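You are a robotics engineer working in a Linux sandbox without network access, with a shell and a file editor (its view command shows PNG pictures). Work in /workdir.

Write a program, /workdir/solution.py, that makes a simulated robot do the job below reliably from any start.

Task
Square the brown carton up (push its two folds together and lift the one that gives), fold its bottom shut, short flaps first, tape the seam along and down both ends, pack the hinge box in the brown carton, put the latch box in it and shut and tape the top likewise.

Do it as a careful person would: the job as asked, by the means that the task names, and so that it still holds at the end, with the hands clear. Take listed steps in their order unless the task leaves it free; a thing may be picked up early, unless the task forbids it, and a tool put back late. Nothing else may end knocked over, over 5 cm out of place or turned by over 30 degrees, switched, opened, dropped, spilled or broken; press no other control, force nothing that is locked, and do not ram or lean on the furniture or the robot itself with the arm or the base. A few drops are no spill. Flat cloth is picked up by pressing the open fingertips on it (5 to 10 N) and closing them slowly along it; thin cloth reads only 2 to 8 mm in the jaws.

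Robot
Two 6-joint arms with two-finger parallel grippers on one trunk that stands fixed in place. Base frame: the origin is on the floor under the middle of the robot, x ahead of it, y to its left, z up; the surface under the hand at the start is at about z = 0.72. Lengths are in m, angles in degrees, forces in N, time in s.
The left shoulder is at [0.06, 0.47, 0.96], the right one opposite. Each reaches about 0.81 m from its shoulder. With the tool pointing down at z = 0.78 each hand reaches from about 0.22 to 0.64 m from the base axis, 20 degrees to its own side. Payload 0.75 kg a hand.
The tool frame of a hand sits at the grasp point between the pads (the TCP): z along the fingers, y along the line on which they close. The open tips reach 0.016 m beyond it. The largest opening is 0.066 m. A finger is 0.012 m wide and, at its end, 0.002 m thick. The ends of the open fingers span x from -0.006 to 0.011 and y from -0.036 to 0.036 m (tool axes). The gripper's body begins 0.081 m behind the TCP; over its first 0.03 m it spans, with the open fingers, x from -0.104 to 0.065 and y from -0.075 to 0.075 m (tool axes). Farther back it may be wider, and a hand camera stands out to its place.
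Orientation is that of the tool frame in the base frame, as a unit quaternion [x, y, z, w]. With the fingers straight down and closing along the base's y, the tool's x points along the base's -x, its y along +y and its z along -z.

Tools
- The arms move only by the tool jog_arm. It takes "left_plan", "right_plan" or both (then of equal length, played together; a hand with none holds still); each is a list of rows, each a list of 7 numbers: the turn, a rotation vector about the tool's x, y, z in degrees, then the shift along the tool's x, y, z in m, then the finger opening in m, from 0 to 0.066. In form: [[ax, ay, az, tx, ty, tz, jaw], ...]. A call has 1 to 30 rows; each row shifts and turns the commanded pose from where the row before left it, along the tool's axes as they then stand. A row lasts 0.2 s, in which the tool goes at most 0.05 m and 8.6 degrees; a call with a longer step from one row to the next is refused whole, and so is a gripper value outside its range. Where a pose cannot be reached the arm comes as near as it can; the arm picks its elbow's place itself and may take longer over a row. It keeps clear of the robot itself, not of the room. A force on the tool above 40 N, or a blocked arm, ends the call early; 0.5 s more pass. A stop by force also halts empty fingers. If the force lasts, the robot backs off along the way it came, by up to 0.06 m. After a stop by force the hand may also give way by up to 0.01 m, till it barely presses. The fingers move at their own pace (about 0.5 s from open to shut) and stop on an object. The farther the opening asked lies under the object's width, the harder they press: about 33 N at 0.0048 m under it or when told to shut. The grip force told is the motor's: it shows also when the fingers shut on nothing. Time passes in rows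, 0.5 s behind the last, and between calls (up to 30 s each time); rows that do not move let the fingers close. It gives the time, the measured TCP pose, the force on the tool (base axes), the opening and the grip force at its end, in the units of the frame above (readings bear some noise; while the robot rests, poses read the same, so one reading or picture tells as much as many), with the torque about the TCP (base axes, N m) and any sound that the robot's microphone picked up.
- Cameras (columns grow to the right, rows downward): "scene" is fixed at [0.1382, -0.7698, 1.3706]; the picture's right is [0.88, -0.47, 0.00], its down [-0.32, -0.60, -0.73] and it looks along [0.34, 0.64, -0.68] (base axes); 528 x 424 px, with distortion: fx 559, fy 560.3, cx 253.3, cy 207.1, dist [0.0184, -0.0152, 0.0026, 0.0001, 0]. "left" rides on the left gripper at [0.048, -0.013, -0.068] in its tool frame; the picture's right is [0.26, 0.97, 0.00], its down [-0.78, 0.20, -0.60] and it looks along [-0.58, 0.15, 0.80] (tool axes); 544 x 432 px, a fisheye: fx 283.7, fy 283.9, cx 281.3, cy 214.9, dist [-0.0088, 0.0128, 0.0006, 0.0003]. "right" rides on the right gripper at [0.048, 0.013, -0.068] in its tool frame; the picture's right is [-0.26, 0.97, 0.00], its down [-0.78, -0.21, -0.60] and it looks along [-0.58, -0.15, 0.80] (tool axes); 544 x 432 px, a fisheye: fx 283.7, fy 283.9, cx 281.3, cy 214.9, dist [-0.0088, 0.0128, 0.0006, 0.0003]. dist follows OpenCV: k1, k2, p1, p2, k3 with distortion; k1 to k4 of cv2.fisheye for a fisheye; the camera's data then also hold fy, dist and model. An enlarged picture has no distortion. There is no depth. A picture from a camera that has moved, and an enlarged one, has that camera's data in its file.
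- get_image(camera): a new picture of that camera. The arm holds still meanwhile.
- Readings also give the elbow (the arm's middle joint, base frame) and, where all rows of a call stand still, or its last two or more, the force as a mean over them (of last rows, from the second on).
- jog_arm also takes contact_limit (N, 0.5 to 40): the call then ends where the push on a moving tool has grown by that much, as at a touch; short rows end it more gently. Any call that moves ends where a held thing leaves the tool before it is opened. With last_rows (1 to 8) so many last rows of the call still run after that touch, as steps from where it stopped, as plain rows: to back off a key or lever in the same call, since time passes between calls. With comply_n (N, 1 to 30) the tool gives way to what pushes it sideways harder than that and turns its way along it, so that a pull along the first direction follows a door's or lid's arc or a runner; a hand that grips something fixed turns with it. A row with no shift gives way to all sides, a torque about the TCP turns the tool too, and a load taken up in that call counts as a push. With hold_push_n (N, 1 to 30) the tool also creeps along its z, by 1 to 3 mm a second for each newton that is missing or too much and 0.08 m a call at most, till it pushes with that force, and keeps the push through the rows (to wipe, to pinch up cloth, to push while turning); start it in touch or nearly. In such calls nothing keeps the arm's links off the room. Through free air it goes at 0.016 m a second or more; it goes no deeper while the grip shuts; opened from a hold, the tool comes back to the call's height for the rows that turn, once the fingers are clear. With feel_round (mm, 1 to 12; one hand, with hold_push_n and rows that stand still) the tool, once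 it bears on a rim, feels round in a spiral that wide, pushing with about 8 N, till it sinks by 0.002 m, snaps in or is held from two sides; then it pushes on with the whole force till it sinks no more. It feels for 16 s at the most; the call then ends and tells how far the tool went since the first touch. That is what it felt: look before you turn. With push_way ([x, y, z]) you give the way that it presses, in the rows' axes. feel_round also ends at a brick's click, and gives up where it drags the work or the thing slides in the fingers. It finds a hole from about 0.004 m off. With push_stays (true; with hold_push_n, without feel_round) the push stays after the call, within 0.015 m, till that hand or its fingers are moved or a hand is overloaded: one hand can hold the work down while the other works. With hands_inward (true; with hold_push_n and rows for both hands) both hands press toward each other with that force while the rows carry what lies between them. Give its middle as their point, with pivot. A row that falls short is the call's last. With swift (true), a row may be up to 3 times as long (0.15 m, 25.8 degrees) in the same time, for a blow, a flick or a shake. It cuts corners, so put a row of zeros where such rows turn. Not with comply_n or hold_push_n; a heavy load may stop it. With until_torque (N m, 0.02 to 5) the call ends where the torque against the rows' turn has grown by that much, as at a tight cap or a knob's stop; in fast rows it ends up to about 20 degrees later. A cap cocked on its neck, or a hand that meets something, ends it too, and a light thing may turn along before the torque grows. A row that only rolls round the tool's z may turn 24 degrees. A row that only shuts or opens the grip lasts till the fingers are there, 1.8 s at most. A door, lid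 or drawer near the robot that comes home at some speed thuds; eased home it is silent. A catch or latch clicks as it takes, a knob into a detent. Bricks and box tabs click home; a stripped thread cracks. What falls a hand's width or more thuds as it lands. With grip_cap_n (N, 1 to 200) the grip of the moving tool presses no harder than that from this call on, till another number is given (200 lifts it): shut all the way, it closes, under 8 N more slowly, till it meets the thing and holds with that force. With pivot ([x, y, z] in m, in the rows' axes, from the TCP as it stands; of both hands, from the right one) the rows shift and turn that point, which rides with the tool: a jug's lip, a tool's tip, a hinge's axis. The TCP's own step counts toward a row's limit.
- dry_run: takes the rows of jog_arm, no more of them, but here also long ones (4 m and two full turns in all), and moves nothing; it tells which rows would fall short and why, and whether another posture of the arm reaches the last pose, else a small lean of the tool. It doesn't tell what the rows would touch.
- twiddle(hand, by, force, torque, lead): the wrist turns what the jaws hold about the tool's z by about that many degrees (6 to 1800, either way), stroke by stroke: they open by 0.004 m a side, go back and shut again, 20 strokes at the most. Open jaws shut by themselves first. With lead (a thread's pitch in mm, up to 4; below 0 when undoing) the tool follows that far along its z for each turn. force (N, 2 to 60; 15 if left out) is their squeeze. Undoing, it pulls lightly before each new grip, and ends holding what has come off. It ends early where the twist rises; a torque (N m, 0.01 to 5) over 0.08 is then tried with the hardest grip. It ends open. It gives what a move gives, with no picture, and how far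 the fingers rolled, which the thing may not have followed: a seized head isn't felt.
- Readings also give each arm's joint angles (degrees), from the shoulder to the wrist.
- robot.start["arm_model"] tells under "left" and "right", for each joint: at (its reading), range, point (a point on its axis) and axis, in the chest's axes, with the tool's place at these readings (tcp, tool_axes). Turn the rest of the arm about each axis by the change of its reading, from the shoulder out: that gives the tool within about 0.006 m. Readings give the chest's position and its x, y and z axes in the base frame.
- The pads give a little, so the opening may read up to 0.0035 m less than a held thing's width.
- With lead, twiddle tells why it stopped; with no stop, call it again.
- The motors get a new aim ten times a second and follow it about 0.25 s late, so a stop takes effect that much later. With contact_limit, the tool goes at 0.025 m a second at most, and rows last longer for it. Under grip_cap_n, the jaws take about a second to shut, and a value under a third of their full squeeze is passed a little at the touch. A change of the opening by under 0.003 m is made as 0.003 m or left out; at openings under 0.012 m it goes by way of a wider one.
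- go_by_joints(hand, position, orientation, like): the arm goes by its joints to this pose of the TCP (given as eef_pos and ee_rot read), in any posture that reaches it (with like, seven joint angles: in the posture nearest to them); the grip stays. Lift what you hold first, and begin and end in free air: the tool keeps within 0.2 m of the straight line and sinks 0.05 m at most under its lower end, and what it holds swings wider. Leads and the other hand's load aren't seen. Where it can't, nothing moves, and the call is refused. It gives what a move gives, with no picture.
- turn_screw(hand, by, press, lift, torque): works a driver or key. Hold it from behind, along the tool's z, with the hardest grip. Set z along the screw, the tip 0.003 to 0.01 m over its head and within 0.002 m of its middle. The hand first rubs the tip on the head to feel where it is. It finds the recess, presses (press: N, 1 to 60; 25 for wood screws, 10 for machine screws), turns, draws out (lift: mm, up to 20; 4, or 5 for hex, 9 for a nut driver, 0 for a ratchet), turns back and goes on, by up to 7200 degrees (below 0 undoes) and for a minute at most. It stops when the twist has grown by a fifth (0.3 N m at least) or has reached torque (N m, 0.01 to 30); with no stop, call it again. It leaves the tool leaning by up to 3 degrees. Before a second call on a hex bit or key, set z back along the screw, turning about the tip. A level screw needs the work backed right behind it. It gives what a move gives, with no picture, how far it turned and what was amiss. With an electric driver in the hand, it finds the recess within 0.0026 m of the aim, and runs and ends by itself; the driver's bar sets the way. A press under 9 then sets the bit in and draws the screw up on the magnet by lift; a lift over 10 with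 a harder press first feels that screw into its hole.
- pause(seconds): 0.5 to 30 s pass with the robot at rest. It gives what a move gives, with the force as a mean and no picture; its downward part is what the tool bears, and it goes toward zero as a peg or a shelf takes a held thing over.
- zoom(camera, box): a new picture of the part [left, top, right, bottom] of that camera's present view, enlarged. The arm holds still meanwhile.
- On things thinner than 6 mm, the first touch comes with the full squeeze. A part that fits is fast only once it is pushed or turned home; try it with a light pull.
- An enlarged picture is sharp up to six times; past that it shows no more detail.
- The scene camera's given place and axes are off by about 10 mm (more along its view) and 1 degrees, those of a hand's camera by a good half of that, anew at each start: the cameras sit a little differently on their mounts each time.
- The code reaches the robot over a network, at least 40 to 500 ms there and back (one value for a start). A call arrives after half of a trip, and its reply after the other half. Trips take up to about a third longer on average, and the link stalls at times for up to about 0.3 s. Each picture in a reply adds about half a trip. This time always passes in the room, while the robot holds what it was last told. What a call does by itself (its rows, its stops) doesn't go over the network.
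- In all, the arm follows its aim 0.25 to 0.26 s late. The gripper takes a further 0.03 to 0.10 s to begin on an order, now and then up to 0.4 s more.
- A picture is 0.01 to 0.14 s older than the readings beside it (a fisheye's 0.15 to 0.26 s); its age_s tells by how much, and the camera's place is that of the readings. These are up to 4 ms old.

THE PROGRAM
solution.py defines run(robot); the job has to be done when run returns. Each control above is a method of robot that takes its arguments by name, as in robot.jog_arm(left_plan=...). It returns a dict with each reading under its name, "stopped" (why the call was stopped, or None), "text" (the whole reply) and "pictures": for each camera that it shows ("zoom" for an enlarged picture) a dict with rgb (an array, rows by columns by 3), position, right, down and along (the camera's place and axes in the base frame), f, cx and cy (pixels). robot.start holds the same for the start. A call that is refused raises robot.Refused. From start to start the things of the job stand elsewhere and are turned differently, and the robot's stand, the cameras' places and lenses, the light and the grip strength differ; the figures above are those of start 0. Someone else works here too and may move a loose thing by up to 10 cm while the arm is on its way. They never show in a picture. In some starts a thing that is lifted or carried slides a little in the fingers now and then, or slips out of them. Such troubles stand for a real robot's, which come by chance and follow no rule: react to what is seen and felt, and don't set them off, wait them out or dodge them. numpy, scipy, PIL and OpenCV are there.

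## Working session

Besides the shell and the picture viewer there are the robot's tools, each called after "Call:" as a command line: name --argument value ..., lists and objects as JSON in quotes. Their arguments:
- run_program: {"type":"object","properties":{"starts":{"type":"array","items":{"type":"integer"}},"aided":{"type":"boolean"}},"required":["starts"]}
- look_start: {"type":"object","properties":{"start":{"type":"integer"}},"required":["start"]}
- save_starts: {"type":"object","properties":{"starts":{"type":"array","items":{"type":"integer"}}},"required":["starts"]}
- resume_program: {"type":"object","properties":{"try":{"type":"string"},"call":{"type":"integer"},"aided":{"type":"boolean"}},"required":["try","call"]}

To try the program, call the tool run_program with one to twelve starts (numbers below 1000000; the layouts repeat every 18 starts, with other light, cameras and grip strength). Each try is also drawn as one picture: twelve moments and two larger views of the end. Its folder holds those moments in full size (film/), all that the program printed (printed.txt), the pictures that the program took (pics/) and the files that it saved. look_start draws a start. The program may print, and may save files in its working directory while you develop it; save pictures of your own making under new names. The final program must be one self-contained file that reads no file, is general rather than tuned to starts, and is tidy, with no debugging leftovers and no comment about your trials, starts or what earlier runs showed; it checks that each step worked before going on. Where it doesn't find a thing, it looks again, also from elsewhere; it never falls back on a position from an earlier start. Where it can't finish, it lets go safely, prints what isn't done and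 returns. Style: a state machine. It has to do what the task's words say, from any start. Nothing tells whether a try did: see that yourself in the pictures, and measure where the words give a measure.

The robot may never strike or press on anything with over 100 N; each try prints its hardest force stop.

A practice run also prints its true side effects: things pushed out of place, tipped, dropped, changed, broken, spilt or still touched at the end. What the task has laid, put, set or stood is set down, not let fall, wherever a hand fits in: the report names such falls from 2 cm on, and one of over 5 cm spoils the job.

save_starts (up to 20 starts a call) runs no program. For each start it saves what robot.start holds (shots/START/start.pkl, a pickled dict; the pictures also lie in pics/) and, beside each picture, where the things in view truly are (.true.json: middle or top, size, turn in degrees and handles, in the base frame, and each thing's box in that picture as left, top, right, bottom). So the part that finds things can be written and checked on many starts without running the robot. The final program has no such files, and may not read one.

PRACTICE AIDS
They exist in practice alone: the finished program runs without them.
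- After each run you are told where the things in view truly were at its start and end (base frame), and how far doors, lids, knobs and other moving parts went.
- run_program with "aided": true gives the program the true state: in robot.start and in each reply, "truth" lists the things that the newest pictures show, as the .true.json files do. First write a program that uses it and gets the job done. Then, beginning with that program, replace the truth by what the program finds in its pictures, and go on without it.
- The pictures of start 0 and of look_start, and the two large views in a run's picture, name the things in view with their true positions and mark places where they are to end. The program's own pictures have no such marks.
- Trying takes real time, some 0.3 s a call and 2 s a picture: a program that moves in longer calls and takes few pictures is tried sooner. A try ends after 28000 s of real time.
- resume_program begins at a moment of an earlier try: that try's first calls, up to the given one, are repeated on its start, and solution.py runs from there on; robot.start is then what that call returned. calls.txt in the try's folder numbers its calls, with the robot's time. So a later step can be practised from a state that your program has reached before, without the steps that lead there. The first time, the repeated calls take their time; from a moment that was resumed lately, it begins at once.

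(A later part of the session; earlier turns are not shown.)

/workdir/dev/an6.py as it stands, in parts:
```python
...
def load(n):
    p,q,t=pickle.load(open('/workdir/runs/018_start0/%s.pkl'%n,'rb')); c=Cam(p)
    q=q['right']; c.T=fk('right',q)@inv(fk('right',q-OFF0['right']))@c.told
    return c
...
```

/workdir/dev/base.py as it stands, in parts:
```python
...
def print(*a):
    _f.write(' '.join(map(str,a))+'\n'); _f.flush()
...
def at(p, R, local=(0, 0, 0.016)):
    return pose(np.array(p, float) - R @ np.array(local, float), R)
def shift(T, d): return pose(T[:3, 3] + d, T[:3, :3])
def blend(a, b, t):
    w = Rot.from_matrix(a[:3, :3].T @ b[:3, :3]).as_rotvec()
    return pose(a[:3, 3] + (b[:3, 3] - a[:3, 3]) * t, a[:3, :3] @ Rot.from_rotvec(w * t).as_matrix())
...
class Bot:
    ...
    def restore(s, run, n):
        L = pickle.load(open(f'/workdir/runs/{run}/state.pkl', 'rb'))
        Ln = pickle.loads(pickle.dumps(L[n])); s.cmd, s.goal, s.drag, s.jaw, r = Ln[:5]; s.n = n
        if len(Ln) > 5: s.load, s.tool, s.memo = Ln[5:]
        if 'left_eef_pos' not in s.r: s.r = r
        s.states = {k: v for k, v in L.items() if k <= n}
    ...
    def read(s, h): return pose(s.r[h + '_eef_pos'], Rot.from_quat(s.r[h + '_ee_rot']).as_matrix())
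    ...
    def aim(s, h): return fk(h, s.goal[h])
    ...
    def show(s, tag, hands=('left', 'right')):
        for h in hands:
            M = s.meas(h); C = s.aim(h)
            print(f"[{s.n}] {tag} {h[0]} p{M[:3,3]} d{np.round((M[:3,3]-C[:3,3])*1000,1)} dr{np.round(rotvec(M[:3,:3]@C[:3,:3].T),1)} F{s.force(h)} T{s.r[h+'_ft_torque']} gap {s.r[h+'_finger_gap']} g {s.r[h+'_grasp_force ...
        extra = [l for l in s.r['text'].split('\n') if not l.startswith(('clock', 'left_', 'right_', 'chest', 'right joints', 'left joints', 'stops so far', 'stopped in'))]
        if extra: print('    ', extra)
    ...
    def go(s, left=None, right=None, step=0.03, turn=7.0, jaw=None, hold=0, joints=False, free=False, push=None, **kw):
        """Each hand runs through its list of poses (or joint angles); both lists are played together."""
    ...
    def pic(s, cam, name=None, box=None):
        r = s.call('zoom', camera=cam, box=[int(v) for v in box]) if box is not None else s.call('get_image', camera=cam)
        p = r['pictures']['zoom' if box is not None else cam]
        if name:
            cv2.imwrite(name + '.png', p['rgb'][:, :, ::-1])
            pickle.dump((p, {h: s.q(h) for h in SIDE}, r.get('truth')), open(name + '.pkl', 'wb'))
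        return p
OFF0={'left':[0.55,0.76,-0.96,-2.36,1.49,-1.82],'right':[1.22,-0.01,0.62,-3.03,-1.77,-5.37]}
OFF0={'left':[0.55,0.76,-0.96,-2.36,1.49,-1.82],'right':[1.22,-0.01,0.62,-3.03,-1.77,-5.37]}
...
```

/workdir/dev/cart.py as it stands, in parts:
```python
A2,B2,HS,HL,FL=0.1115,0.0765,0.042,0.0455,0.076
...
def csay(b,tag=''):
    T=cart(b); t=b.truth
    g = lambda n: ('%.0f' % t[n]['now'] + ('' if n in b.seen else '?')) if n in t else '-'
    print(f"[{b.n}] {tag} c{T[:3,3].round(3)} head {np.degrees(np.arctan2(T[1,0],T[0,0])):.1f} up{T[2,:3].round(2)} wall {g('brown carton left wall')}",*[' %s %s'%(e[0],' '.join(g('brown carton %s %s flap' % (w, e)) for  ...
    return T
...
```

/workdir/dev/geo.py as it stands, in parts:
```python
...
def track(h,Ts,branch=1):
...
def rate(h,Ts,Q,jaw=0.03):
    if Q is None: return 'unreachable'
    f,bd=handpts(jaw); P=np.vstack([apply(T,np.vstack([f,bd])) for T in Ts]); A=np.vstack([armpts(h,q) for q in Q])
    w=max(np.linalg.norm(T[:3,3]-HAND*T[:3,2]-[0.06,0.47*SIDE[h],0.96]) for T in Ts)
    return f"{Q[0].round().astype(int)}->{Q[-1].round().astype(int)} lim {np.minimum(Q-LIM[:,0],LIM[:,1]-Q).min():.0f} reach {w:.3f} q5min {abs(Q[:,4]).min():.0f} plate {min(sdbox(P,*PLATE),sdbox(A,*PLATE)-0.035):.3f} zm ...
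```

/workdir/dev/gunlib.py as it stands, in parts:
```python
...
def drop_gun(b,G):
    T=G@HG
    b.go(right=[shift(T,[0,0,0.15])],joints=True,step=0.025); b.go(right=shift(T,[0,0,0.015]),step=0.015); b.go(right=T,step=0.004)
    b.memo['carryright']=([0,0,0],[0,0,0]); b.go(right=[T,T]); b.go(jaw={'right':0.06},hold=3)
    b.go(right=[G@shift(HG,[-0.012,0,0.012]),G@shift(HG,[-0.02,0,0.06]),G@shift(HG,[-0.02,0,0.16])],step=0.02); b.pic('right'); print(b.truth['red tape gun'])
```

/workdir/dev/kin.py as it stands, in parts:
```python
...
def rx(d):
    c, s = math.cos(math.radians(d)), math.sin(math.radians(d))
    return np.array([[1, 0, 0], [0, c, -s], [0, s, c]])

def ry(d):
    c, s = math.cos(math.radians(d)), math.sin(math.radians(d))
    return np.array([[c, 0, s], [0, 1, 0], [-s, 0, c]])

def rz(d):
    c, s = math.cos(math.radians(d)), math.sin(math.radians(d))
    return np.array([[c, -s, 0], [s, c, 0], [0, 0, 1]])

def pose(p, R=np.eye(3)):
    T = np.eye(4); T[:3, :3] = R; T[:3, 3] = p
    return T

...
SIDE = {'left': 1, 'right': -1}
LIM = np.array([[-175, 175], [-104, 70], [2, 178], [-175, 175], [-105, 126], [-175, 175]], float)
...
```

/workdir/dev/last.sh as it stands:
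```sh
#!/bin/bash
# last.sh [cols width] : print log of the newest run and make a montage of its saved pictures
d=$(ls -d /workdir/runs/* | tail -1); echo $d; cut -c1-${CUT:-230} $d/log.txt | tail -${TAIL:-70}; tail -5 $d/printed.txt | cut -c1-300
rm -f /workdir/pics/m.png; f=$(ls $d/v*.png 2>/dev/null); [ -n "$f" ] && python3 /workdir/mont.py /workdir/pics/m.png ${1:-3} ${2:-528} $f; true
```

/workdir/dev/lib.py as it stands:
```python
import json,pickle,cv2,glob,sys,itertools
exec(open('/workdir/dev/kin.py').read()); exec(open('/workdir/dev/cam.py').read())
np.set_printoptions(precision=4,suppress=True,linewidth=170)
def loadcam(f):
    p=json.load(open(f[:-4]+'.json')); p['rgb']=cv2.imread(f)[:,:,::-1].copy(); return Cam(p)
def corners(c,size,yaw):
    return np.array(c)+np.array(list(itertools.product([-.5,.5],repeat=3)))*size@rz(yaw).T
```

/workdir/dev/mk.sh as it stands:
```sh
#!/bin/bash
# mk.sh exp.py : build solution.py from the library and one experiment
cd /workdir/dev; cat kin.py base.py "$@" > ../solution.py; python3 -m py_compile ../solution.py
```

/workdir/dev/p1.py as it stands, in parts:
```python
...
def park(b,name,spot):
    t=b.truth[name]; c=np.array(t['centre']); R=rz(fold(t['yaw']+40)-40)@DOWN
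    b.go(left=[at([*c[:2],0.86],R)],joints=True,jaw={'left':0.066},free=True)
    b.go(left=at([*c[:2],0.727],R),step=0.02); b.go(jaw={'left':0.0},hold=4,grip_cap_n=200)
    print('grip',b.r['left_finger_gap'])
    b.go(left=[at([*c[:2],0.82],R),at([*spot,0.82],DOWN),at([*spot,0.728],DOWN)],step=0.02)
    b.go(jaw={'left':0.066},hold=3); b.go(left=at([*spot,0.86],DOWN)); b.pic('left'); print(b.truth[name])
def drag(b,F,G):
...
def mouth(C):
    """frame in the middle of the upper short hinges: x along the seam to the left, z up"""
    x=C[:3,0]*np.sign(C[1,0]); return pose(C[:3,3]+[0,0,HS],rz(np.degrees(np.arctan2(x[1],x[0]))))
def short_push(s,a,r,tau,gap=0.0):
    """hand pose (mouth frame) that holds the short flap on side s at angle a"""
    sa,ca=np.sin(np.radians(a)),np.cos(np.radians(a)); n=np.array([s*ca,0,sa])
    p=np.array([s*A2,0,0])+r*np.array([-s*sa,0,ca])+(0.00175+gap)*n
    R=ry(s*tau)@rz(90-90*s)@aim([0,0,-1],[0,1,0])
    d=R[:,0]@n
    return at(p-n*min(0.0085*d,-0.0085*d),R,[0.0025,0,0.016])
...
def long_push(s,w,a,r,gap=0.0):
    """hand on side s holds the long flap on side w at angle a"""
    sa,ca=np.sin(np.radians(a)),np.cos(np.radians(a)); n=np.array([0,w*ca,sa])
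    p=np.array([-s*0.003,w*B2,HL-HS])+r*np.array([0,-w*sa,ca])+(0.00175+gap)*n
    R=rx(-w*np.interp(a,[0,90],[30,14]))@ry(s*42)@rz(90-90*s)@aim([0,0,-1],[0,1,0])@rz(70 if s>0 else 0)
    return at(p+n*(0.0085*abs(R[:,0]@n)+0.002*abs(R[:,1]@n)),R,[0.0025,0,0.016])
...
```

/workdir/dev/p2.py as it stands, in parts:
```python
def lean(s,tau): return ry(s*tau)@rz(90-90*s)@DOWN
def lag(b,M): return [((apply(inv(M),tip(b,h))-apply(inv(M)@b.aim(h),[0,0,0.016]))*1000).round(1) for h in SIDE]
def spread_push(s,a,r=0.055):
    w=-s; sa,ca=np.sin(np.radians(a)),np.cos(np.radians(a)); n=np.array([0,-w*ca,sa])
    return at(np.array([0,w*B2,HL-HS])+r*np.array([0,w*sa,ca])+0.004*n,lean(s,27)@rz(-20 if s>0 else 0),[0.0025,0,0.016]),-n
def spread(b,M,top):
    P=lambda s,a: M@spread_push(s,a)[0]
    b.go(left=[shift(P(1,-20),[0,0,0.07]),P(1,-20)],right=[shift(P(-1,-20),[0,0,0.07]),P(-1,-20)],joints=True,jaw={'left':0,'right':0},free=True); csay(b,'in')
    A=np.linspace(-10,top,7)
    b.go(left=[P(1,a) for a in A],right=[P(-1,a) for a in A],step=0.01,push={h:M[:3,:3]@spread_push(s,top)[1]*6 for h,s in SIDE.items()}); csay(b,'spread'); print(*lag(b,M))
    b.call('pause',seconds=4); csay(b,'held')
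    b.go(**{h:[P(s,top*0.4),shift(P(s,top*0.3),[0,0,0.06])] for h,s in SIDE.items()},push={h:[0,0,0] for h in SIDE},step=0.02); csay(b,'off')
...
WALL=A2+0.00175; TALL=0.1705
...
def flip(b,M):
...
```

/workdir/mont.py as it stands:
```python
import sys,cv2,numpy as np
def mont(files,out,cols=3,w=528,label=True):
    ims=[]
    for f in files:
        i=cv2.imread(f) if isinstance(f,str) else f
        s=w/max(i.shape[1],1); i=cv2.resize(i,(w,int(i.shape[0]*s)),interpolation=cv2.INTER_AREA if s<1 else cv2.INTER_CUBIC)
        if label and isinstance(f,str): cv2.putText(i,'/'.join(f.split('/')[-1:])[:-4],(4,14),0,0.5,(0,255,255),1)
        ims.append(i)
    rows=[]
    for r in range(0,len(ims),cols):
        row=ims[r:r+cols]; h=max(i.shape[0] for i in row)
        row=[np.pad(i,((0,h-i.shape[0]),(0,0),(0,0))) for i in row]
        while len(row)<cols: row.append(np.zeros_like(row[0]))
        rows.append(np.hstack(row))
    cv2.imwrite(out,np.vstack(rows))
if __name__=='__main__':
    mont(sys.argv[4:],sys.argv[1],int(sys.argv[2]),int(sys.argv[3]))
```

```bash
cd /workdir/dev; cat > p3.py <<'EOF'
def clamp_pose(s,gap,z=-0.014,tau=25):
    return at([s*(WALL+gap+0.006*np.cos(np.radians(tau))),0,z],lean(s,tau)@rz(180),[0,0,0.016])
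def shove(b,M,M2,F=9,lift=0.008):
    P=lambda M,s,gap=0,up=0: shift(M@clamp_pose(s,gap),[0,0,up])
    b.tool={h:(0,0,0.016) for h in SIDE}
    b.go(**{h:[P(M,s,0.03,0.10),P(M,s,0.02)] for h,s in SIDE.items()},joints=True,jaw={'left':0.05,'right':0.05},free=True); b.show('pre')
    b.go(**{h:[P(M,s,0.001)] for h,s in SIDE.items()},step=0.008,free=True)
    b.go(**{h:[P(M,s)]*3 for h,s in SIDE.items()},push={h:-s*F*M[:3,0] for h,s in SIDE.items()}); csay(b,'squeezed'); print(*lag(b,M))
    W=[blend(M,M2,t) for t in np.linspace(0,1,7)]
    b.go(**{h:[P(M,s,0,lift)] for h,s in SIDE.items()},step=0.004); csay(b,'lift'); print(*lag(b,M))
    b.go(**{h:[P(w,s,0,lift) for w in W[1:]] for h,s in SIDE.items()},step=0.014,turn=4,push={h:-s*F*M2[:3,0] for h,s in SIDE.items()}); csay(b,'moved'); print(*lag(b,M2))
    b.go(**{h:[P(M2,s)] for h,s in SIDE.items()},step=0.004); csay(b,'down')
    b.go(**{h:[P(M2,s)]*2+[P(M2,s,0.02)] for h,s in SIDE.items()},step=0.01,push={h:[0,0,0] for h in SIDE})
    b.go(**{h:[P(M2,s,0.03,0.10)] for h,s in SIDE.items()}); b.pic('left','v%d'%b.n); return mouth(csay(b,'off'))
def flip_poses(K,th,gap=0.0,h0=0.107,lift=None):
    t=np.radians(th); c,s=np.cos(t),abs(np.sin(t))
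    z=max(h0*c,-(TALL-0.002-h0)*c)+(B2+0.002)*s+(0.016*min(1,min(abs(th),180-abs(th))/8) if lift is None else lift)
    tau=14*c
    R=K@at([-WALL-gap-0.007*abs(np.sin(np.radians(tau))),0,z],rx(th)@ry(tau)@aim([1,0,0],[0,-1,0]),[0.0025,0,0.016])
    L=K@at([WALL+gap+0.005,0,z],lean(1,46),[0.0025,0,0.016])
    return L,R
EOF
cat > x2.py <<'EOF'
from geo import *
for f in ('p1.py','p2.py','gunlib.py','p3.py'): exec(open(f).read())
for z in (0.8835,0.811):
  A=pose([0.335,-0.125,z],rz(124)); B=pose([0.35,0.02,z],rz(90))
  for h,s in SIDE.items():
    Ts=[blend(A,B,t)@clamp_pose(s,0.0) for t in np.linspace(0,1,7)]; print('shove',h,rate(h,Ts,track(h,Ts,1),0.05))
  M=B
  tau=lambda a: np.interp(a,[0,90,120,143],[40,32,24,17])
  for h,s in SIDE.items():
    Ts=[M@short_push(s,a,0.056,tau(a)) for a in range(0,146,15)]; print('short',h,rate(h,Ts,track(h,Ts,1)))
    Ts=[M@long_push(s,-s,a,0.055) for a in range(-45,92,15)]; print('long',h,rate(h,Ts,track(h,Ts,1)))
    Ts=[M@spread_push(s,a)[0] for a in range(-20,81,10)]; print('spread',h,rate(h,Ts,track(h,Ts,1)))
K=pose([0.35,0.02,0.72],rz(90))
P=[flip_poses(K,a) for a in range(0,-181,-10)]
for i,h in enumerate(SIDE):
    Ts=[p[i] for p in P]; print('flip',h,rate(h,Ts,track(h,Ts,1),0.066*i)); 
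    if i: print(track(h,Ts,1).round())
EOF
python3 x2.py
```

```text
shove left [69 26 92 -9 38 19]->[ 40  14 111  29  42 -70] lim 44 reach 0.462 q5min 33 plate 0.079 zmin 0.865
shove right [  24   22   98   27   67 -113]->[ 44  18 104  27  43 -63] lim 48 reach 0.441 q5min 43 plate 0.157 zmin 0.865
short left [ 33   5 115  48  47  93]->[ 47  23 100  19  45 125] lim 47 reach 0.435 q5min 41 plate 0.147 zmin 0.848
long left [32 57 37 50 85 60]->[41 30 88 52 53 37] lim 13 reach 0.590 q5min 53 plate 0.197 zmin 0.881
spread left [ 46  29  74  22  59 147]->[ 40  43  55  23  65 143] lim 27 reach 0.562 q5min 59 plate 0.237 zmin 0.894
short right [ 38   9 110  46  44  99]->[ 50  28  91  17  47 130] lim 42 reach 0.464 q5min 41 plate 0.147 zmin 0.848
long right [  75   12  115  -72   11 -140]->[  56   22  102   44   19 -256] lim -81 reach 0.426 q5min 10 plate 0.094 zmin 0.885
spread right [ 59  22  85  18  51 140]->[ 68  19  98  16  39 148] lim 27 reach 0.486 q5min 39 plate 0.075 zmin 0.897
shove left [ 69  33  95 -12  28  23]->[ 40  23 114  38  32 -81] lim 37 reach 0.451 q5min 21 plate 0.026 zmin 0.792
shove right [  24   30  101   30   57 -118]->[ 44  27 108  34  33 -73] lim 40 reach 0.429 q5min 33 plate 0.117 zmin 0.792
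short left [ 33  14 120  60  38  77]->[ 47  31 102  24  35 119] lim 39 reach 0.425 q5min 32 plate 0.111 zmin 0.775
long left [32 61 43 51 79 52]->[41 38 90 59 47 26] lim 9 reach 0.583 q5min 47 plate 0.160 zmin 0.808
spread left [ 46  34  80  25  49 142]->[ 40  48  61  25  56 138] lim 22 reach 0.549 q5min 49 plate 0.195 zmin 0.822
short right [ 38  17 114  58  36  83]->[ 50  35  94  20  37 126] lim 35 reach 0.455 q5min 32 plate 0.111 zmin 0.775
long right [  75   22  118 -129   14  -81]->[  56   30  104 -282   13   68] lim -108 reach 0.417 q5min 1 plate 0.026 zmin 0.813
spread right [ 59  28  91  21  40 135]->[ 68  26 102  21  28 141] lim 33 reach 0.466 q5min 28 plate 0.030 zmin 0.824
flip left [ 31  21 123  80  39  53]->[ 31  29 123  90  38  41] lim 41 reach 0.343 q5min 38 plate 0.107 zmin 0.774
flip right [ 30  38 122 114  67  19]->[  30   46  119  116   69 -166] lim 9 reach 0.371 q5min 65 plate 0.101 zmin 0.739
[[  30.   38.  122.  114.   67.   19.]
 [  30.   33.  125.  116.   65.   10.]
 [  31.   31.  127.  119.   66.   -1.]
 [  31.   31.  128.  122.   67.  -13.]
 [  32.   33.  128.  125.   70.  -24.]
 [  31.   35.  127.  126.   74.  -36.]
 [  31.   38.  126.  125.   77.  -47.]
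 [  30.   42.  124.  124.   80.  -58.]
 [  30.   46.  121.  121.   83.  -69.]
 [  29.   50.  117.  118.   84.  -79.]
 [  28.   48.  117.  115.   83.  -86.]
 [  28.   46.  116.  112.   82.  -94.]
 [  27.   45.  116.  109.   80. -101.]
 [  27.   43.  116.  107.   77. -109.]
 [  27.   42.  116.  106.   75. -118.]
 [  28.   41.  117.  106.   72. -128.]
 [  28.   41.  118.  108.   70. -139.]
 [  29.   41.  119.  111.   69. -151.]
 [  30.   46.  119.  116.   69. -166.]]
```

```bash
cd /workdir/dev; cat > x3.py <<'EOF'
from geo import *
for f in ('p1.py','p2.py','gunlib.py','p3.py'): exec(open(f).read())
def lp(s,w,a,r,lam,tau,ro,gap=0.0):
    sa,ca=np.sin(np.radians(a)),np.cos(np.radians(a)); n=np.array([0,w*ca,sa])
    p=np.array([-s*0.003,w*B2,HL-HS])+r*np.array([0,-w*sa,ca])+(0.00175+gap)*n
    R=rx(-w*lam)@lean(s,tau)@rz(ro)
    return at(p+n*(0.0085*abs(R[:,0]@n)+0.002*abs(R[:,1]@n)),R,[0.0025,0,0.016])
for h,s in SIDE.items():
  for lam,tau,ro in itertools.product((0,8,16),(30,38),(0,90,180,270)):
    o=[]
    for z in (0.8835,0.811):
        M=pose([0.35,0.02,z],rz(90)); Ts=[M@lp(s,-s,a,0.058,lam,tau,ro) for a in range(-45,92,15)]; Q=track(h,Ts,1)
        if Q is not None and np.minimum(Q-LIM[:,0],LIM[:,1]-Q).min()>15: o.append(rate(h,Ts,Q,0))
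    if len(o)==2: print(h,lam,tau,ro,o[0][-62:],'|',o[1])
EOF
python3 x3.py
```

```text
left 0 30 0 28  46 122] lim 30 reach 0.556 q5min 46 plate 0.181 zmin 0.889 | [ 40  44  65  28  54 117]->[ 48  33  91  34  37 114] lim 26 reach 0.541 q5min 37 plate 0.138 zmin 0.816
left 0 30 90 7 28 46 32] lim 29 reach 0.561 q5min 46 plate 0.177 zmin 0.889 | [40 45 63 28 55 27]->[48 34 91 34 37 24] lim 25 reach 0.546 q5min 37 plate 0.143 zmin 0.816
left 0 30 180 27  47 -57] lim 29 reach 0.560 q5min 47 plate 0.187 zmin 0.889 | [ 40  45  63  28  55 -63]->[ 48  34  90  33  37 -65] lim 25 reach 0.545 q5min 37 plate 0.142 zmin 0.816
left 0 30 270    46 -148] lim 27 reach 0.557 q5min 46 plate 0.165 zmin 0.889 | [  40   44   64   28   54 -153]->[  48   34   92   34   36 -156] lim 19 reach 0.542 q5min 36 plate 0.113 zmin 0.816
left 0 38 0 42  40 108] lim 33 reach 0.537 q5min 40 plate 0.174 zmin 0.889 | [ 38  42  72  41  48 105]->[46 32 97 53 33 95] lim 28 reach 0.524 q5min 33 plate 0.134 zmin 0.816
left 0 38 90 3 42 40 18] lim 32 reach 0.541 q5min 40 plate 0.171 zmin 0.889 | [38 43 70 40 49 15]->[46 33 96 53 33  5] lim 27 reach 0.528 q5min 33 plate 0.141 zmin 0.816
left 0 38 180 41  40 -71] lim 32 reach 0.540 q5min 40 plate 0.180 zmin 0.889 | [ 38  43  70  40  49 -74]->[ 46  33  96  52  33 -84] lim 27 reach 0.527 q5min 33 plate 0.138 zmin 0.816
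left 8 30 0 32  55 122] lim 24 reach 0.575 q5min 55 plate 0.195 zmin 0.889 | [ 38  49  56  31  65 119]->[ 46  36  86  37  46 114] lim 21 reach 0.561 q5min 46 plate 0.152 zmin 0.816
left 8 30 90 1 32 55 32] lim 23 reach 0.580 q5min 55 plate 0.189 zmin 0.889 | [38 50 53 31 66 30]->[46 37 85 37 46 25] lim 20 reach 0.566 q5min 46 plate 0.153 zmin 0.816
left 8 30 180 32  55 -57] lim 23 reach 0.579 q5min 55 plate 0.202 zmin 0.889 | [ 38  50  54  31  66 -60]->[ 46  37  85  37  47 -65] lim 20 reach 0.564 q5min 47 plate 0.156 zmin 0.816
left 8 30 270    54 -148] lim 24 reach 0.576 q5min 54 plate 0.184 zmin 0.889 | [  38   49   55   31   65 -150]->[  46   36   86   37   46 -155] lim 20 reach 0.562 q5min 46 plate 0.132 zmin 0.816
left 8 38 0 44  48 111] lim 28 reach 0.555 q5min 48 plate 0.187 zmin 0.889 | [ 36  46  64  42  58 110]->[ 44  35  92  52  41 100] lim 24 reach 0.542 q5min 41 plate 0.146 zmin 0.816
left 8 38 90 8 44 49 21] lim 27 reach 0.560 q5min 49 plate 0.182 zmin 0.889 | [36 48 62 41 59 20]->[44 36 91 52 42 10] lim 22 reach 0.547 q5min 42 plate 0.149 zmin 0.816
left 8 38 180 44  49 -68] lim 28 reach 0.558 q5min 49 plate 0.195 zmin 0.889 | [ 36  47  63  41  58 -69]->[ 44  35  91  51  42 -79] lim 23 reach 0.545 q5min 42 plate 0.151 zmin 0.816
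left 16 38 0 46  56 113] lim 23 reach 0.572 q5min 56 plate 0.200 zmin 0.889 | [ 35  51  56  43  67 115]->[ 42  38  87  52  50 104] lim 19 reach 0.560 q5min 50 plate 0.159 zmin 0.816
left 16 38 90 4 46 57 24] lim 21 reach 0.577 q5min 57 plate 0.193 zmin 0.889 | [35 53 53 43 68 26]->[42 39 86 52 50 14] lim 17 reach 0.566 q5min 50 plate 0.159 zmin 0.816
left 16 38 180 46  57 -66] lim 22 reach 0.575 q5min 57 plate 0.201 zmin 0.889 | [ 35  52  54  43  68 -64]->[ 42  38  86  52  50 -75] lim 18 reach 0.564 q5min 50 plate 0.165 zmin 0.816
right 0 30 0 24  44 130] lim 30 reach 0.486 q5min 40 plate 0.107 zmin 0.889 | [ 66  23 102  25  29 137]->[ 55  35  89  30  35 123] lim 35 reach 0.472 q5min 29 plate 0.060 zmin 0.816
right 0 30 90    44 -139] lim 36 reach 0.487 q5min 40 plate 0.104 zmin 0.889 | [  67   24  102   24   29 -132]->[  55   35   89   30   35 -147] lim 28 reach 0.472 q5min 29 plate 0.053 zmin 0.816
right 0 30 180 24  45 -49] lim 42 reach 0.490 q5min 41 plate 0.107 zmin 0.889 | [ 67  24 101  24  29 -42]->[ 55  35  88  30  36 -56] lim 35 reach 0.475 q5min 29 plate 0.060 zmin 0.816
right 0 30 270 4 24 44 40] lim 41 reach 0.489 q5min 40 plate 0.104 zmin 0.889 | [ 66  24 102  25  29  47]->[55 35 88 30 35 33] lim 35 reach 0.475 q5min 29 plate 0.053 zmin 0.816
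right 0 38 0 39  36 116] lim 43 reach 0.462 q5min 30 plate 0.105 zmin 0.889 | [ 65  22 109  48  20 113]->[ 53  33  95  50  29 103] lim 37 reach 0.450 q5min 20 plate 0.051 zmin 0.816
right 0 38 180 38  37 -62] lim 44 reach 0.466 q5min 30 plate 0.105 zmin 0.889 | [ 65  22 108  47  21 -65]->[ 53  34  94  49  29 -76] lim 36 reach 0.454 q5min 21 plate 0.051 zmin 0.816
right 0 38 270 2 39 37 26] lim 43 reach 0.466 q5min 30 plate 0.103 zmin 0.889 | [ 65  22 108  48  21  24]->[53 34 94 50 29 13] lim 36 reach 0.453 q5min 21 plate 0.053 zmin 0.816
right 8 30 0 16  36 134] lim 22 reach 0.472 q5min 35 plate 0.107 zmin 0.889 | [ 70  22 105   9  23 150]->[ 57  33  93  22  26 127] lim 25 reach 0.457 q5min 23 plate 0.059 zmin 0.816
right 8 30 90    36 -135] lim 40 reach 0.473 q5min 34 plate 0.102 zmin 0.889 | [  70   22  105    8   22 -119]->[  58   33   93   22   26 -142] lim 33 reach 0.458 q5min 22 plate 0.052 zmin 0.816
right 8 30 180 16  37 -45] lim 44 reach 0.476 q5min 35 plate 0.107 zmin 0.889 | [ 70  22 104   9  23 -29]->[ 58  33  92  21  27 -51] lim 37 reach 0.461 q5min 23 plate 0.058 zmin 0.816
right 8 30 270 9 16 37 44] lim 44 reach 0.475 q5min 35 plate 0.102 zmin 0.889 | [ 70  23 104   9  23  60]->[57 33 92 22 27 38] lim 37 reach 0.460 q5min 23 plate 0.052 zmin 0.816
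right 8 38 0 34  28 117] lim 35 reach 0.449 q5min 23 plate 0.106 zmin 0.889 | [ 68  21 111  37  12 121]->[ 55  32  99  50  20 100] lim 38 reach 0.437 q5min 12 plate 0.049 zmin 0.816
right 8 38 180 32  29 -61] lim 46 reach 0.452 q5min 24 plate 0.106 zmin 0.889 | [ 68  21 110  34  13 -56]->[ 56  32  98  48  20 -78] lim 38 reach 0.440 q5min 13 plate 0.047 zmin 0.816
right 8 38 270 5 33 28 27] lim 46 reach 0.452 q5min 23 plate 0.102 zmin 0.889 | [ 68  21 111  36  12  32]->[55 32 98 49 20 10] lim 38 reach 0.439 q5min 12 plate 0.051 zmin 0.816
right 16 30 90    29 -127] lim 46 reach 0.459 q5min 29 plate 0.101 zmin 0.889 | [ 74  22 107 -16  19 -96]->[  61   31   97    7   18 -130] lim 39 reach 0.444 q5min 18 plate 0.050 zmin 0.816
right 16 30 180  5  30 -37] lim 46 reach 0.462 q5min 30 plate 0.108 zmin 0.889 | [ 73  22 106 -15  19  -9]->[ 60  31  96   7  19 -40] lim 39 reach 0.447 q5min 19 plate 0.052 zmin 0.816
right 16 30 270 3  5 29 52] lim 46 reach 0.462 q5min 29 plate 0.101 zmin 0.889 | [ 73  22 107 -15  19  82]->[60 32 96  8 19 49] lim 38 reach 0.447 q5min 19 plate 0.050 zmin 0.816
right 16 38 0 25  20 121] lim 18 reach 0.435 q5min 18 plate 0.106 zmin 0.889 | [ 71  20 113  -4   6 160]->[ 58  30 103  50  11  96] lim 15 reach 0.424 q5min 6 plate 0.046 zmin 0.816
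right 16 38 180 24  20 -57] lim 48 reach 0.439 q5min 19 plate 0.106 zmin 0.889 | [ 72  21 112  -6   7 -19]->[ 58  30 102  46  11 -80] lim 40 reach 0.427 q5min 7 plate 0.042 zmin 0.816
right 16 38 270 9 25 20 32] lim 47 reach 0.438 q5min 18 plate 0.101 zmin 0.889 | [ 71  21 113  -6   6  71]->[ 58  31 102  49  11   7] lim 39 reach 0.426 q5min 6 plate 0.041 zmin 0.816
```

```bash
cd /workdir/dev; python3 - <<'EOF'
from lay import L
for n,t in L[1].items():
    if 'carton' not in n or n=='brown carton': print(t)
for s in L:
    for n,t in L[s].items():
        if 'roll' in n or 'fold' in n: print(s,t['name'],t['centre'],t.get('size'),t.get('yaw'))
EOF
cat >> p3.py <<'EOF'
def long_push(s,w,a,r,gap=0.0):
    sa,ca=np.sin(np.radians(a)),np.cos(np.radians(a)); n=np.array([0,w*ca,sa])
    p=np.array([-s*0.003,w*B2,HL-HS])+r*np.array([0,-w*sa,ca])+(0.00175+gap)*n
    R=rx(-w*8)@lean(s,35)
    return at(p+n*(0.0085*abs(R[:,0]@n)+0.002*abs(R[:,1]@n)),R,[0.0025,0,0.016])
def spread_push(s,a,r=0.055):
    w=-s; sa,ca=np.sin(np.radians(a)),np.cos(np.radians(a)); n=np.array([0,-w*ca,sa])
    return at(np.array([0,w*B2,HL-HS])+r*np.array([0,w*sa,ca])+0.005*n,lean(s,30),[0.0025,0,0.016]),-n
EOF
cat > x1.py <<'EOF'
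def run(robot):
    b=Bot(robot,OFF0); b.restore('050_start0',136); b.pic('scene'); M=mouth(csay(b,'start'))
    b.go(left=[b.aim('left')]*2+[shift(b.aim('left'),[0,0,0.08])],push={'left':[0,0,0]})
    b.load['right']=np.zeros(3)
    drop_gun(b,pose([0.431,-0.54,0.747],rz(9)))
    b.pic('scene'); M=mouth(csay(b,'start'))
    M=shove(b,M,pose([0.35,0.02,M[2,3]],rz(90)))
    flip(b,M); b.pic('scene','v9'); csay(b,'end')
EOF
./mk.sh cam.py cart.py p1.py p2.py gunlib.py p3.py x1.py
```

```text
{'name': 'brown carton', 'centre': [0.456, -0.131, 0.722], 'size': [0.22, 0.091, 0.004], 'yaw': -95.0, 'tilt': 0, 'foot_top_z': [0.72, 0.723], 'box': [81, 78, 195, 155]}
{'name': 'hinge box', 'centre': [0.26, 0.11, 0.734], 'size': [0.09, 0.048, 0.028], 'yaw': 26.0, 'tilt': 0, 'foot_top_z': [0.72, 0.748], 'box': [287, -37, 350, 49]}
{'name': 'latch box', 'centre': [0.458, 0.136, 0.737], 'size': [0.115, 0.045, 0.034], 'yaw': -142.0, 'tilt': 0, 'foot_top_z': [0.72, 0.754], 'box': [264, 112, 331, 202]}
{'name': 'leaflet', 'centre': [0.709, -0.19, 0.853], 'size': [0.42, 0.193, 0.265], 'yaw': -104.0, 'tilt': 0, 'foot_top_z': [0.72, 0.985], 'box': [-4, 162, 228, 421]}
{'name': 'red tape gun', 'centre': [0.385, -0.468, 0.749], 'size': [0.307, 0.125, 0.058], 'yaw': 16.0, 'tilt': 0, 'foot_top_z': [0.72, 0.778], 'handles': [[0.3, -0.51, 0.749]], 'box': [-43, 59, 7, 180]}
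4 folding rule [0.73, 0.26, 0.737] [0.235, 0.017, 0.034] -92.0
```

```bash
cd /workdir/dev; sed -i 's/-0.54,0.747/-0.54,0.749/' x1.py; ./mk.sh cam.py cart.py p1.py p2.py gunlib.py p3.py x1.py
```

```text
(no output)
```

Call:
resume_program --try "050_start0" --call 136 --aided true

```text
start 0: the program ran to its end; ended at 381 s after 34 calls; force stops 0; side effects: none; picture: runs/051_start0/film.png
truly, at the start (base frame, m): brown carton middle [0.32, -0.135, 0.722], turned -90.0 degrees; hinge box middle [0.394, 0.201, 0.734], turned -170.0 degrees; brown carton inside top [0.28, -0.135, 0.798], turned -90.0 degrees; latch box middle [0.444, 0.1, 0.737], turned 175.0 degrees; brown carton left wall middle [0.32, -0.1, 0.728], turned to 2.0 degrees (shut 90.0, open 0.0); brown carton left top flap middle [0.4, -0.1, 0.728], turned to 0.0 degrees (shut 90.0, open 0.0); brown carton left bottom flap middle [0.24, -0.1, 0.728], turned to 0.0 degrees (shut 90.0, open 0.0); brown carton front top flap middle [0.404, -0.135, 0.722], turned to 0.0 degrees (shut 90.0, open 0.0); brown carton front bottom flap middle [0.236, -0.135, 0.722], turned to 0.0 degrees (shut 90.0, open 0.0); brown carton back wall middle [0.32, -0.285, 0.731], turned to 178.0 degrees (shut 90.0, open 0.0); brown carton back top flap middle [0.404, -0.285, 0.731], turned to 0.0 degrees (shut 90.0, open 0.0); brown carton back bottom flap middle [0.236, -0.285, 0.731], turned to 0.0 degrees (shut 90.0, open 0.0); brown carton right wall middle [0.32, -0.32, 0.724], turned to 2.0 degrees (shut 90.0, open 0.0); brown carton right top flap middle [0.4, -0.32, 0.724], turned to -0.0 degrees (shut 90.0, open 0.0); brown carton right bottom flap middle [0.24, -0.32, 0.724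], turned to -0.0 degrees (shut 90.0, open 0.0); leaflet middle [0.699, -0.21, 0.853], turned -90.0 degrees
truly, at the end (base frame, m): brown carton middle [0.385, 0.029, 0.767], turned -92.0 degrees; latch box middle [0.468, 0.355, 0.737], turned -180.0 degrees; brown carton right top flap middle [0.305, -0.081, 0.847], turned to -0.0 degrees (shut 90.0, open 0.0); brown carton left top flap middle [0.311, 0.143, 0.847], turned to 0.0 degrees (shut 90.0, open 0.0); brown carton right wall middle [0.305, -0.081, 0.767], turned to 89.8 degrees (shut 90.0, open 0.0); brown carton left wall middle [0.311, 0.143, 0.767], turned to 89.8 degrees (shut 90.0, open 0.0); brown carton back top flap middle [0.232, 0.033, 0.851], turned to 0.7 degrees (shut 90.0, open 0.0); brown carton front top flap middle [0.385, 0.029, 0.851], turned to 0.1 degrees (shut 90.0, open 0.0); brown carton left bottom flap middle [0.31, 0.104, 0.726], turned to 89.8 degrees (shut 90.0, open 0.0); brown carton back wall middle [0.231, 0.033, 0.767], turned to 90.2 degrees (shut 90.0, open 0.0); brown carton back bottom flap middle [0.27, 0.032, 0.722], turned to 90.1 degrees (shut 90.0, open 0.0); brown carton front bottom flap middle [0.347, 0.03, 0.722], turned to 90.1 degrees (shut 90.0, open 0.0); leaflet middle [0.699, -0.21, 0.853], turned -90.0 degrees
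truly, parts that move: brown carton left wall turns from 90 (shut) to 0 (open) degrees: 2 at the start, 2 to 89.9 on the way, 89.8 at the end; brown carton left top flap turns from 90 (shut) to 0 (open) degrees: 0 at the start, 0 to 0 on the way, 0 at the end; brown carton left bottom flap turns from 90 (shut) to 0 (open) degrees: 0 at the start, 0 to 90.5 on the way, 89.8 at the end; brown carton front top flap turns from 90 (shut) to 0 (open) degrees: 0 at the start, -1 to 2.4 on the way, 0.1 at the end; brown carton front bottom flap turns from 90 (shut) to 0 (open) degrees: 0 at the start, 0 to 90.2 on the way, 90.1 at the end; brown carton back wall turns from 90 (shut) to 0 (open) degrees: 178 at the start, 90.2 to 178 on the way, 90.2 at the end; brown carton back top flap turns from 90 (shut) to 0 (open) degrees: 0 at the start, -0.7 to 1.2 on the way, 0.7 at the end; brown carton back bottom flap turns from 90 (shut) to 0 (open) degrees: 0 at the start, 0 to 90.4 on the way, 90.1 at the end
```

```bash
cd /workdir/dev; ./last.sh
```

```text
/workdir/runs/051_start0
[137] start c[ 0.33  -0.118  0.841] head 125.6 up[-0.  0. -1.] wall 90  b 90 90 90 90  t 0 -0 2 -0 FL [-1.  1. 28.] FR [ -2. -13. -12.] 
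{'name': 'red tape gun', 'centre': [0.432, -0.543, 0.749], 'size': [0.307, 0.125, 0.058], 'yaw': 8.0, 'tilt': 0, 'foot_top_z': [0.72, 0.778], 'handles': [[0.342, -0.573, 0.749]]}
[147] start c[ 0.329 -0.113  0.841] head 126.0 up[-0. -0. -1.] wall 90  b 90 90 90 90  t 0? -0 1 0? FL [ 4. -5. -2.] FR [ 1. -0. -7.] 
[149] pre l p[0.2436 0.0052 0.8825] d[-0.5  0.  -1.2] dr[-0.2 -0.3 -0.4] F[ 0.1 -2.5  5.1] T[0.24, 0.12, 0.02] gap 0.0501 g 0.0 q[ 71.  21. 101. -13.  35.  26.] 
[149] pre r p[ 0.4152 -0.2315  0.8794] d[ 0.4 -1.1 -4.3] dr[-0.7  0.4  0. ] F[0.8 0.3 4.1] T[-0.11, 0.17, 0.11] gap 0.0497 g 0.0 q[  23.   25.   95.   26.   69. -114.] 
[151] squeezed c[ 0.329 -0.112  0.841] head 125.3 up[-0. -0. -1.] wall 90  b 90 90 90 90  t 0? -0 1 0? FL [-7. 11.  2.] FR [14.  1. -4.] 
[-1.5 -0.9  1.8] [ 1.9  0.7 -0. ]
[152] lift c[ 0.33  -0.112  0.841] head 125.5 up[-0. -0. -1.] wall 90  b 90 90 90 90  t 0? -0 1 0? FL [-3.  4. -7.] FR [ 4. -4. -8.] 
[-2.3 -1.   2.8] [ 1.6 -0.4  0.8]
[153] moved c[0.309 0.019 0.843] head 89.9 up[-0.01 -0.   -1.  ] wall 90  b 90 90 90 90  t 0? -0 1 0? FL [-8.  6.  4.] FR [ 1. -2. -4.] 
[-8.5  3.2  7.5] [0.8 1.1 2.6]
[154] down c[0.313 0.018 0.841] head 89.7 up[-0. -0. -1.] wall 90  b 90 90 90 90  t 0? -0 -1 0? FL [ 2.  3. 19.] FR [ 0. -5.  6.] 
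[157] off c[0.305 0.031 0.841] head 89.2 up[ 0.  0. -1.] wall 90  b 90 90 90 90  t 0 -0 0 1 FL [ 0. -1. -7.] FR [ 1.  2. -7.] 
[159] pre l p[0.3063 0.1861 0.8385] d[-1.4 -1.4  2.2] dr[-0.6  0.2 -0.2] F[ 2.1 -0.5  5.6] T[-0.21, 0.12, -0.21] gap 0.0 g 25.6 q[ 29.  15. 135.  85.  40.  44.] 
[159] pre r p[ 0.3069 -0.1264  0.8317] d[ 3.8 -1.3  3.3] dr[-0.1 -0.4  0.2] F[-5.5 -2.   5.7] T[-0.27, 0.01, -0.01] gap 0.0657 g 0.1 q[ 32.  35. 132. 119.  69.  11.] 
[161] squeezed c[0.308 0.031 0.842] head 88.6 up[-0. -0. -1.] wall 90  b 90 90 90 90  t 0 -0 0 1 FL [-8. 16.  4.] FR [ -7. -16.   5.] 
[ 0.8 -2.1 -0.7] [-0.5 -1.5 -1.5]
[162] -50 c[0.297 0.031 0.873] head 87.9 up[-0.02  0.76 -0.65] wall 90  b 90 90 90 90  t 0 -0 0 1 FL [-5. 16.  4.] FR [ -6. -16.   7.] 
[ 0.2 -1.4  1.7] [-1.5 -2.2 -0.6] -49.6
[163] -90 c[0.291 0.032 0.815] head 88.6 up[-0.01  1.   -0.  ] wall 90  b 90 90 90 90  t 0 -0 0 1 FL [ 3. 12.  4.] FR [ -5. -14.   7.] 
[ 0.7 -3.   2.6] [-0.6 -2.5  0.9] -89.8
[165] -130 c[0.291 0.03  0.821] head 91.0 up[-0.04  0.77  0.64] wall 90  b 90 90 90 90  t 0 -0 0 1 FL [ 1.  9. -6.] FR [  1.  -9. -10.] 
[ 1.  1. -2.] [-0.3 -3.9  0.5] -129.8
[166] -172 c[0.305 0.029 0.786] head 88.8 up[-0.05  0.14  0.99] wall 90  b 90 90 90 90  t 0 -0 0 1 FL [-2. 12.  5.] FR [  3. -11.   3.] 
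[ 0.1 -0.7 -0.3] [-1.  -3.3  1.5] -172.0
[167] -180 c[0.308 0.03  0.767] head 88.7 up[-0. -0.  1.] wall 90  b 90 90 90 90  t 0 -0 0 1 FL [-7. 17.  6.] FR [ -5. -17.  11.] 
[ 0.3 -1.   1.2] [-0.4 -3.5  3.1] 180.0
[168] free c[0.308 0.031 0.767] head 88.5 up[-0. -0.  1.] wall 90  b 90 90 90 90  t 0 -0 0 1 FL [ 6. -6. -9.] FR [ 3.  4. -9.] 
[170] end c[0.308 0.031 0.767] head 88.5 up[-0. -0.  1.] wall 90  b 90 90 90 90  t 0 -0 0 1 FL [ 2. -0. -7.] FR [ 0. -1. -8.] 
```

View /workdir/runs/051_start0/film.png

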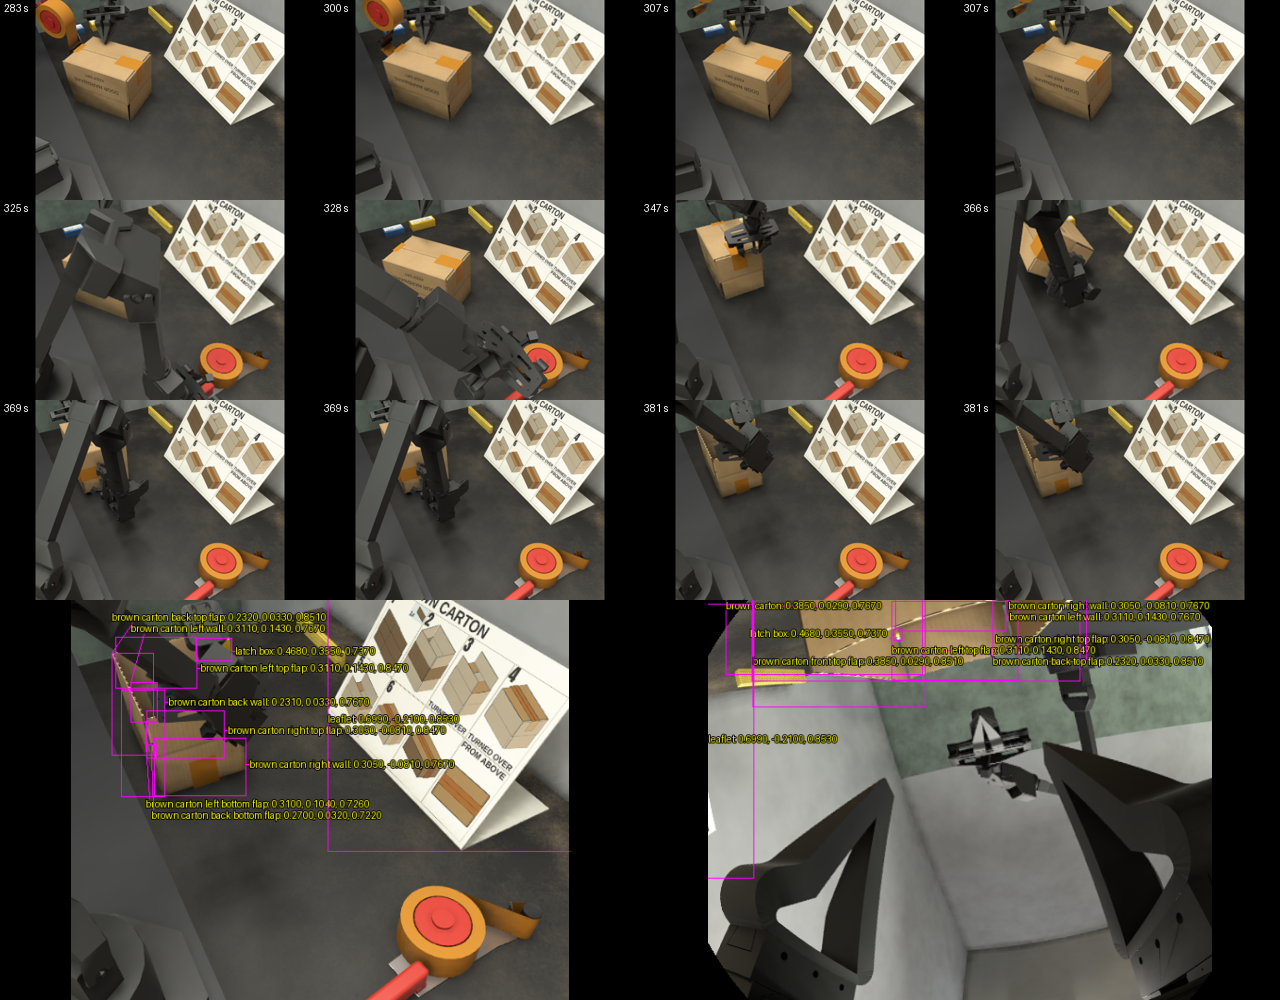

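```bash
cd /workdir/dev; python3 - <<'EOF'
import re
s=open('p3.py').read()
s=s.replace("def clamp_pose(s,gap,z=-0.014,tau=25):","def clamp_pose(s,gap,z=-0.028,tau=28):")
s=s.replace("def shove(b,M,M2,F=9,lift=0.008):\n    P=lambda M,s,gap=0,up=0: shift(M@clamp_pose(s,gap),[0,0,up])","def shove(b,M,M2,F=14,lift=0.008,jaw=0.05,tau=28):\n    P=lambda M,s,gap=0,up=0: shift(M@clamp_pose(s,gap,tau=tau),[0,0,up])")
s=s.replace("jaw={'left':0.05,'right':0.05}","jaw={'left':jaw,'right':jaw}").replace("; b.show('pre')","")
s=s.replace("b.pic('left','v%d'%b.n)","b.pic('left')")
open('p3.py','w').write(s)
EOF
cat > x1.py <<'EOF'
def run(robot):
    b=Bot(robot,OFF0); b.restore('051_start0',147); b.pic('scene'); M=mouth(csay(b,'start'))
    A=pose([0.335,-0.125,M[2,3]],rz(124)); B=pose([0.35,0.02,M[2,3]],rz(90))
    M=shove(b,M,B); M=shove(b,M,A); M=shove(b,M,B,F=12,tau=38);  M=shove(b,M,A,F=17,jaw=0.03); M=shove(b,M,B,F=14,jaw=0.066)
    flip(b,M); b.pic('scene'); M=mouth(csay(b,'end'))
    spread(b,M,75); b.pic('scene','v9'); csay(b,'end')
EOF
./mk.sh cam.py cart.py p1.py p2.py gunlib.py p3.py x1.py
```

```text
(no output)
```

Call:
resume_program --try "051_start0" --call 147 --aided true

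```text
start 0: the program ran to its end; ended at 462 s after 66 calls; force stops 0; side effects: none; picture: runs/052_start0/film.png
truly, at the start (base frame, m): brown carton middle [0.32, -0.135, 0.722], turned -90.0 degrees; hinge box middle [0.394, 0.201, 0.734], turned -170.0 degrees; brown carton inside top [0.28, -0.135, 0.798], turned -90.0 degrees; latch box middle [0.444, 0.1, 0.737], turned 175.0 degrees; brown carton left wall middle [0.32, -0.1, 0.728], turned to 2.0 degrees (shut 90.0, open 0.0); brown carton left top flap middle [0.4, -0.1, 0.728], turned to 0.0 degrees (shut 90.0, open 0.0); brown carton left bottom flap middle [0.24, -0.1, 0.728], turned to 0.0 degrees (shut 90.0, open 0.0); brown carton front top flap middle [0.404, -0.135, 0.722], turned to 0.0 degrees (shut 90.0, open 0.0); brown carton front bottom flap middle [0.236, -0.135, 0.722], turned to 0.0 degrees (shut 90.0, open 0.0); brown carton back wall middle [0.32, -0.285, 0.731], turned to 178.0 degrees (shut 90.0, open 0.0); brown carton back top flap middle [0.404, -0.285, 0.731], turned to 0.0 degrees (shut 90.0, open 0.0); brown carton back bottom flap middle [0.236, -0.285, 0.731], turned to 0.0 degrees (shut 90.0, open 0.0); brown carton right wall middle [0.32, -0.32, 0.724], turned to 2.0 degrees (shut 90.0, open 0.0); brown carton right top flap middle [0.4, -0.32, 0.724], turned to -0.0 degrees (shut 90.0, open 0.0); brown carton right bottom flap middle [0.24, -0.32, 0.724], turned to -0.0 degrees (shut 90.0, open 0.0); leaflet middle [0.699, -0.21, 0.853], turned -90.0 degrees
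truly, at the end (base frame, m): brown carton middle [0.271, 0.02, 0.722], turned -91.0 degrees; hinge box middle [0.33, 0.357, 0.734], turned -180.0 degrees; brown carton inside top [0.232, 0.02, 0.798], turned -91.0 degrees; latch box middle [0.468, 0.355, 0.737], turned -180.0 degrees; brown carton back top flap middle [0.355, 0.018, 0.874], turned to 1.4 degrees (shut 90.0, open 0.0); brown carton back wall middle [0.271, 0.019, 0.875], turned to 90.2 degrees (shut 90.0, open 0.0); brown carton back bottom flap middle [0.226, 0.02, 0.837], turned to 89.8 degrees (shut 90.0, open 0.0); brown carton right bottom flap middle [0.228, -0.053, 0.799], turned to 89.7 degrees (shut 90.0, open 0.0); brown carton left bottom flap middle [0.231, 0.094, 0.799], turned to 89.7 degrees (shut 90.0, open 0.0); brown carton left top flap middle [0.353, 0.13, 0.799], turned to -0.0 degrees (shut 90.0, open 0.0); brown carton front bottom flap middle [0.226, 0.021, 0.76], turned to 90.0 degrees (shut 90.0, open 0.0); brown carton right top flap middle [0.35, -0.092, 0.798], turned to 1.3 degrees (shut 90.0, open 0.0); brown carton right wall middle [0.27, -0.092, 0.799], turned to 89.8 degrees (shut 90.0, open 0.0); brown carton left wall middle [0.273, 0.132, 0.799], turned to 89.8 degrees (shut 90.0, open 0.0); brown carton front top flap middle [0.355, 0.019, 0.723], turned to 1.3 degrees (shut 90.0, open 0.0); leaflet middle [0.699, -0.21, 0.853], turned -90.0 degrees
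truly, parts that move: brown carton left wall turns from 90 (shut) to 0 (open) degrees: 2 at the start, 2 to 89.9 on the way, 89.8 at the end; brown carton left top flap turns from 90 (shut) to 0 (open) degrees: 0 at the start, 0 to 0 on the way, -0 at the end; brown carton left bottom flap turns from 90 (shut) to 0 (open) degrees: 0 at the start, 0 to 90.5 on the way, 89.7 at the end; brown carton front top flap turns from 90 (shut) to 0 (open) degrees: 0 at the start, 0 to 7.4 on the way, 1.3 at the end; brown carton front bottom flap turns from 90 (shut) to 0 (open) degrees: 0 at the start, 0 to 90.2 on the way, 90 at the end; brown carton back wall turns from 90 (shut) to 0 (open) degrees: 178 at the start, 90.2 to 178 on the way, 90.2 at the end; brown carton back top flap turns from 90 (shut) to 0 (open) degrees: 0 at the start, 0 to 14.2 on the way, 1.4 at the end; brown carton back bottom flap turns from 90 (shut) to 0 (open) degrees: 0 at the start, 0 to 90.4 on the way, 89.8 at the end
```

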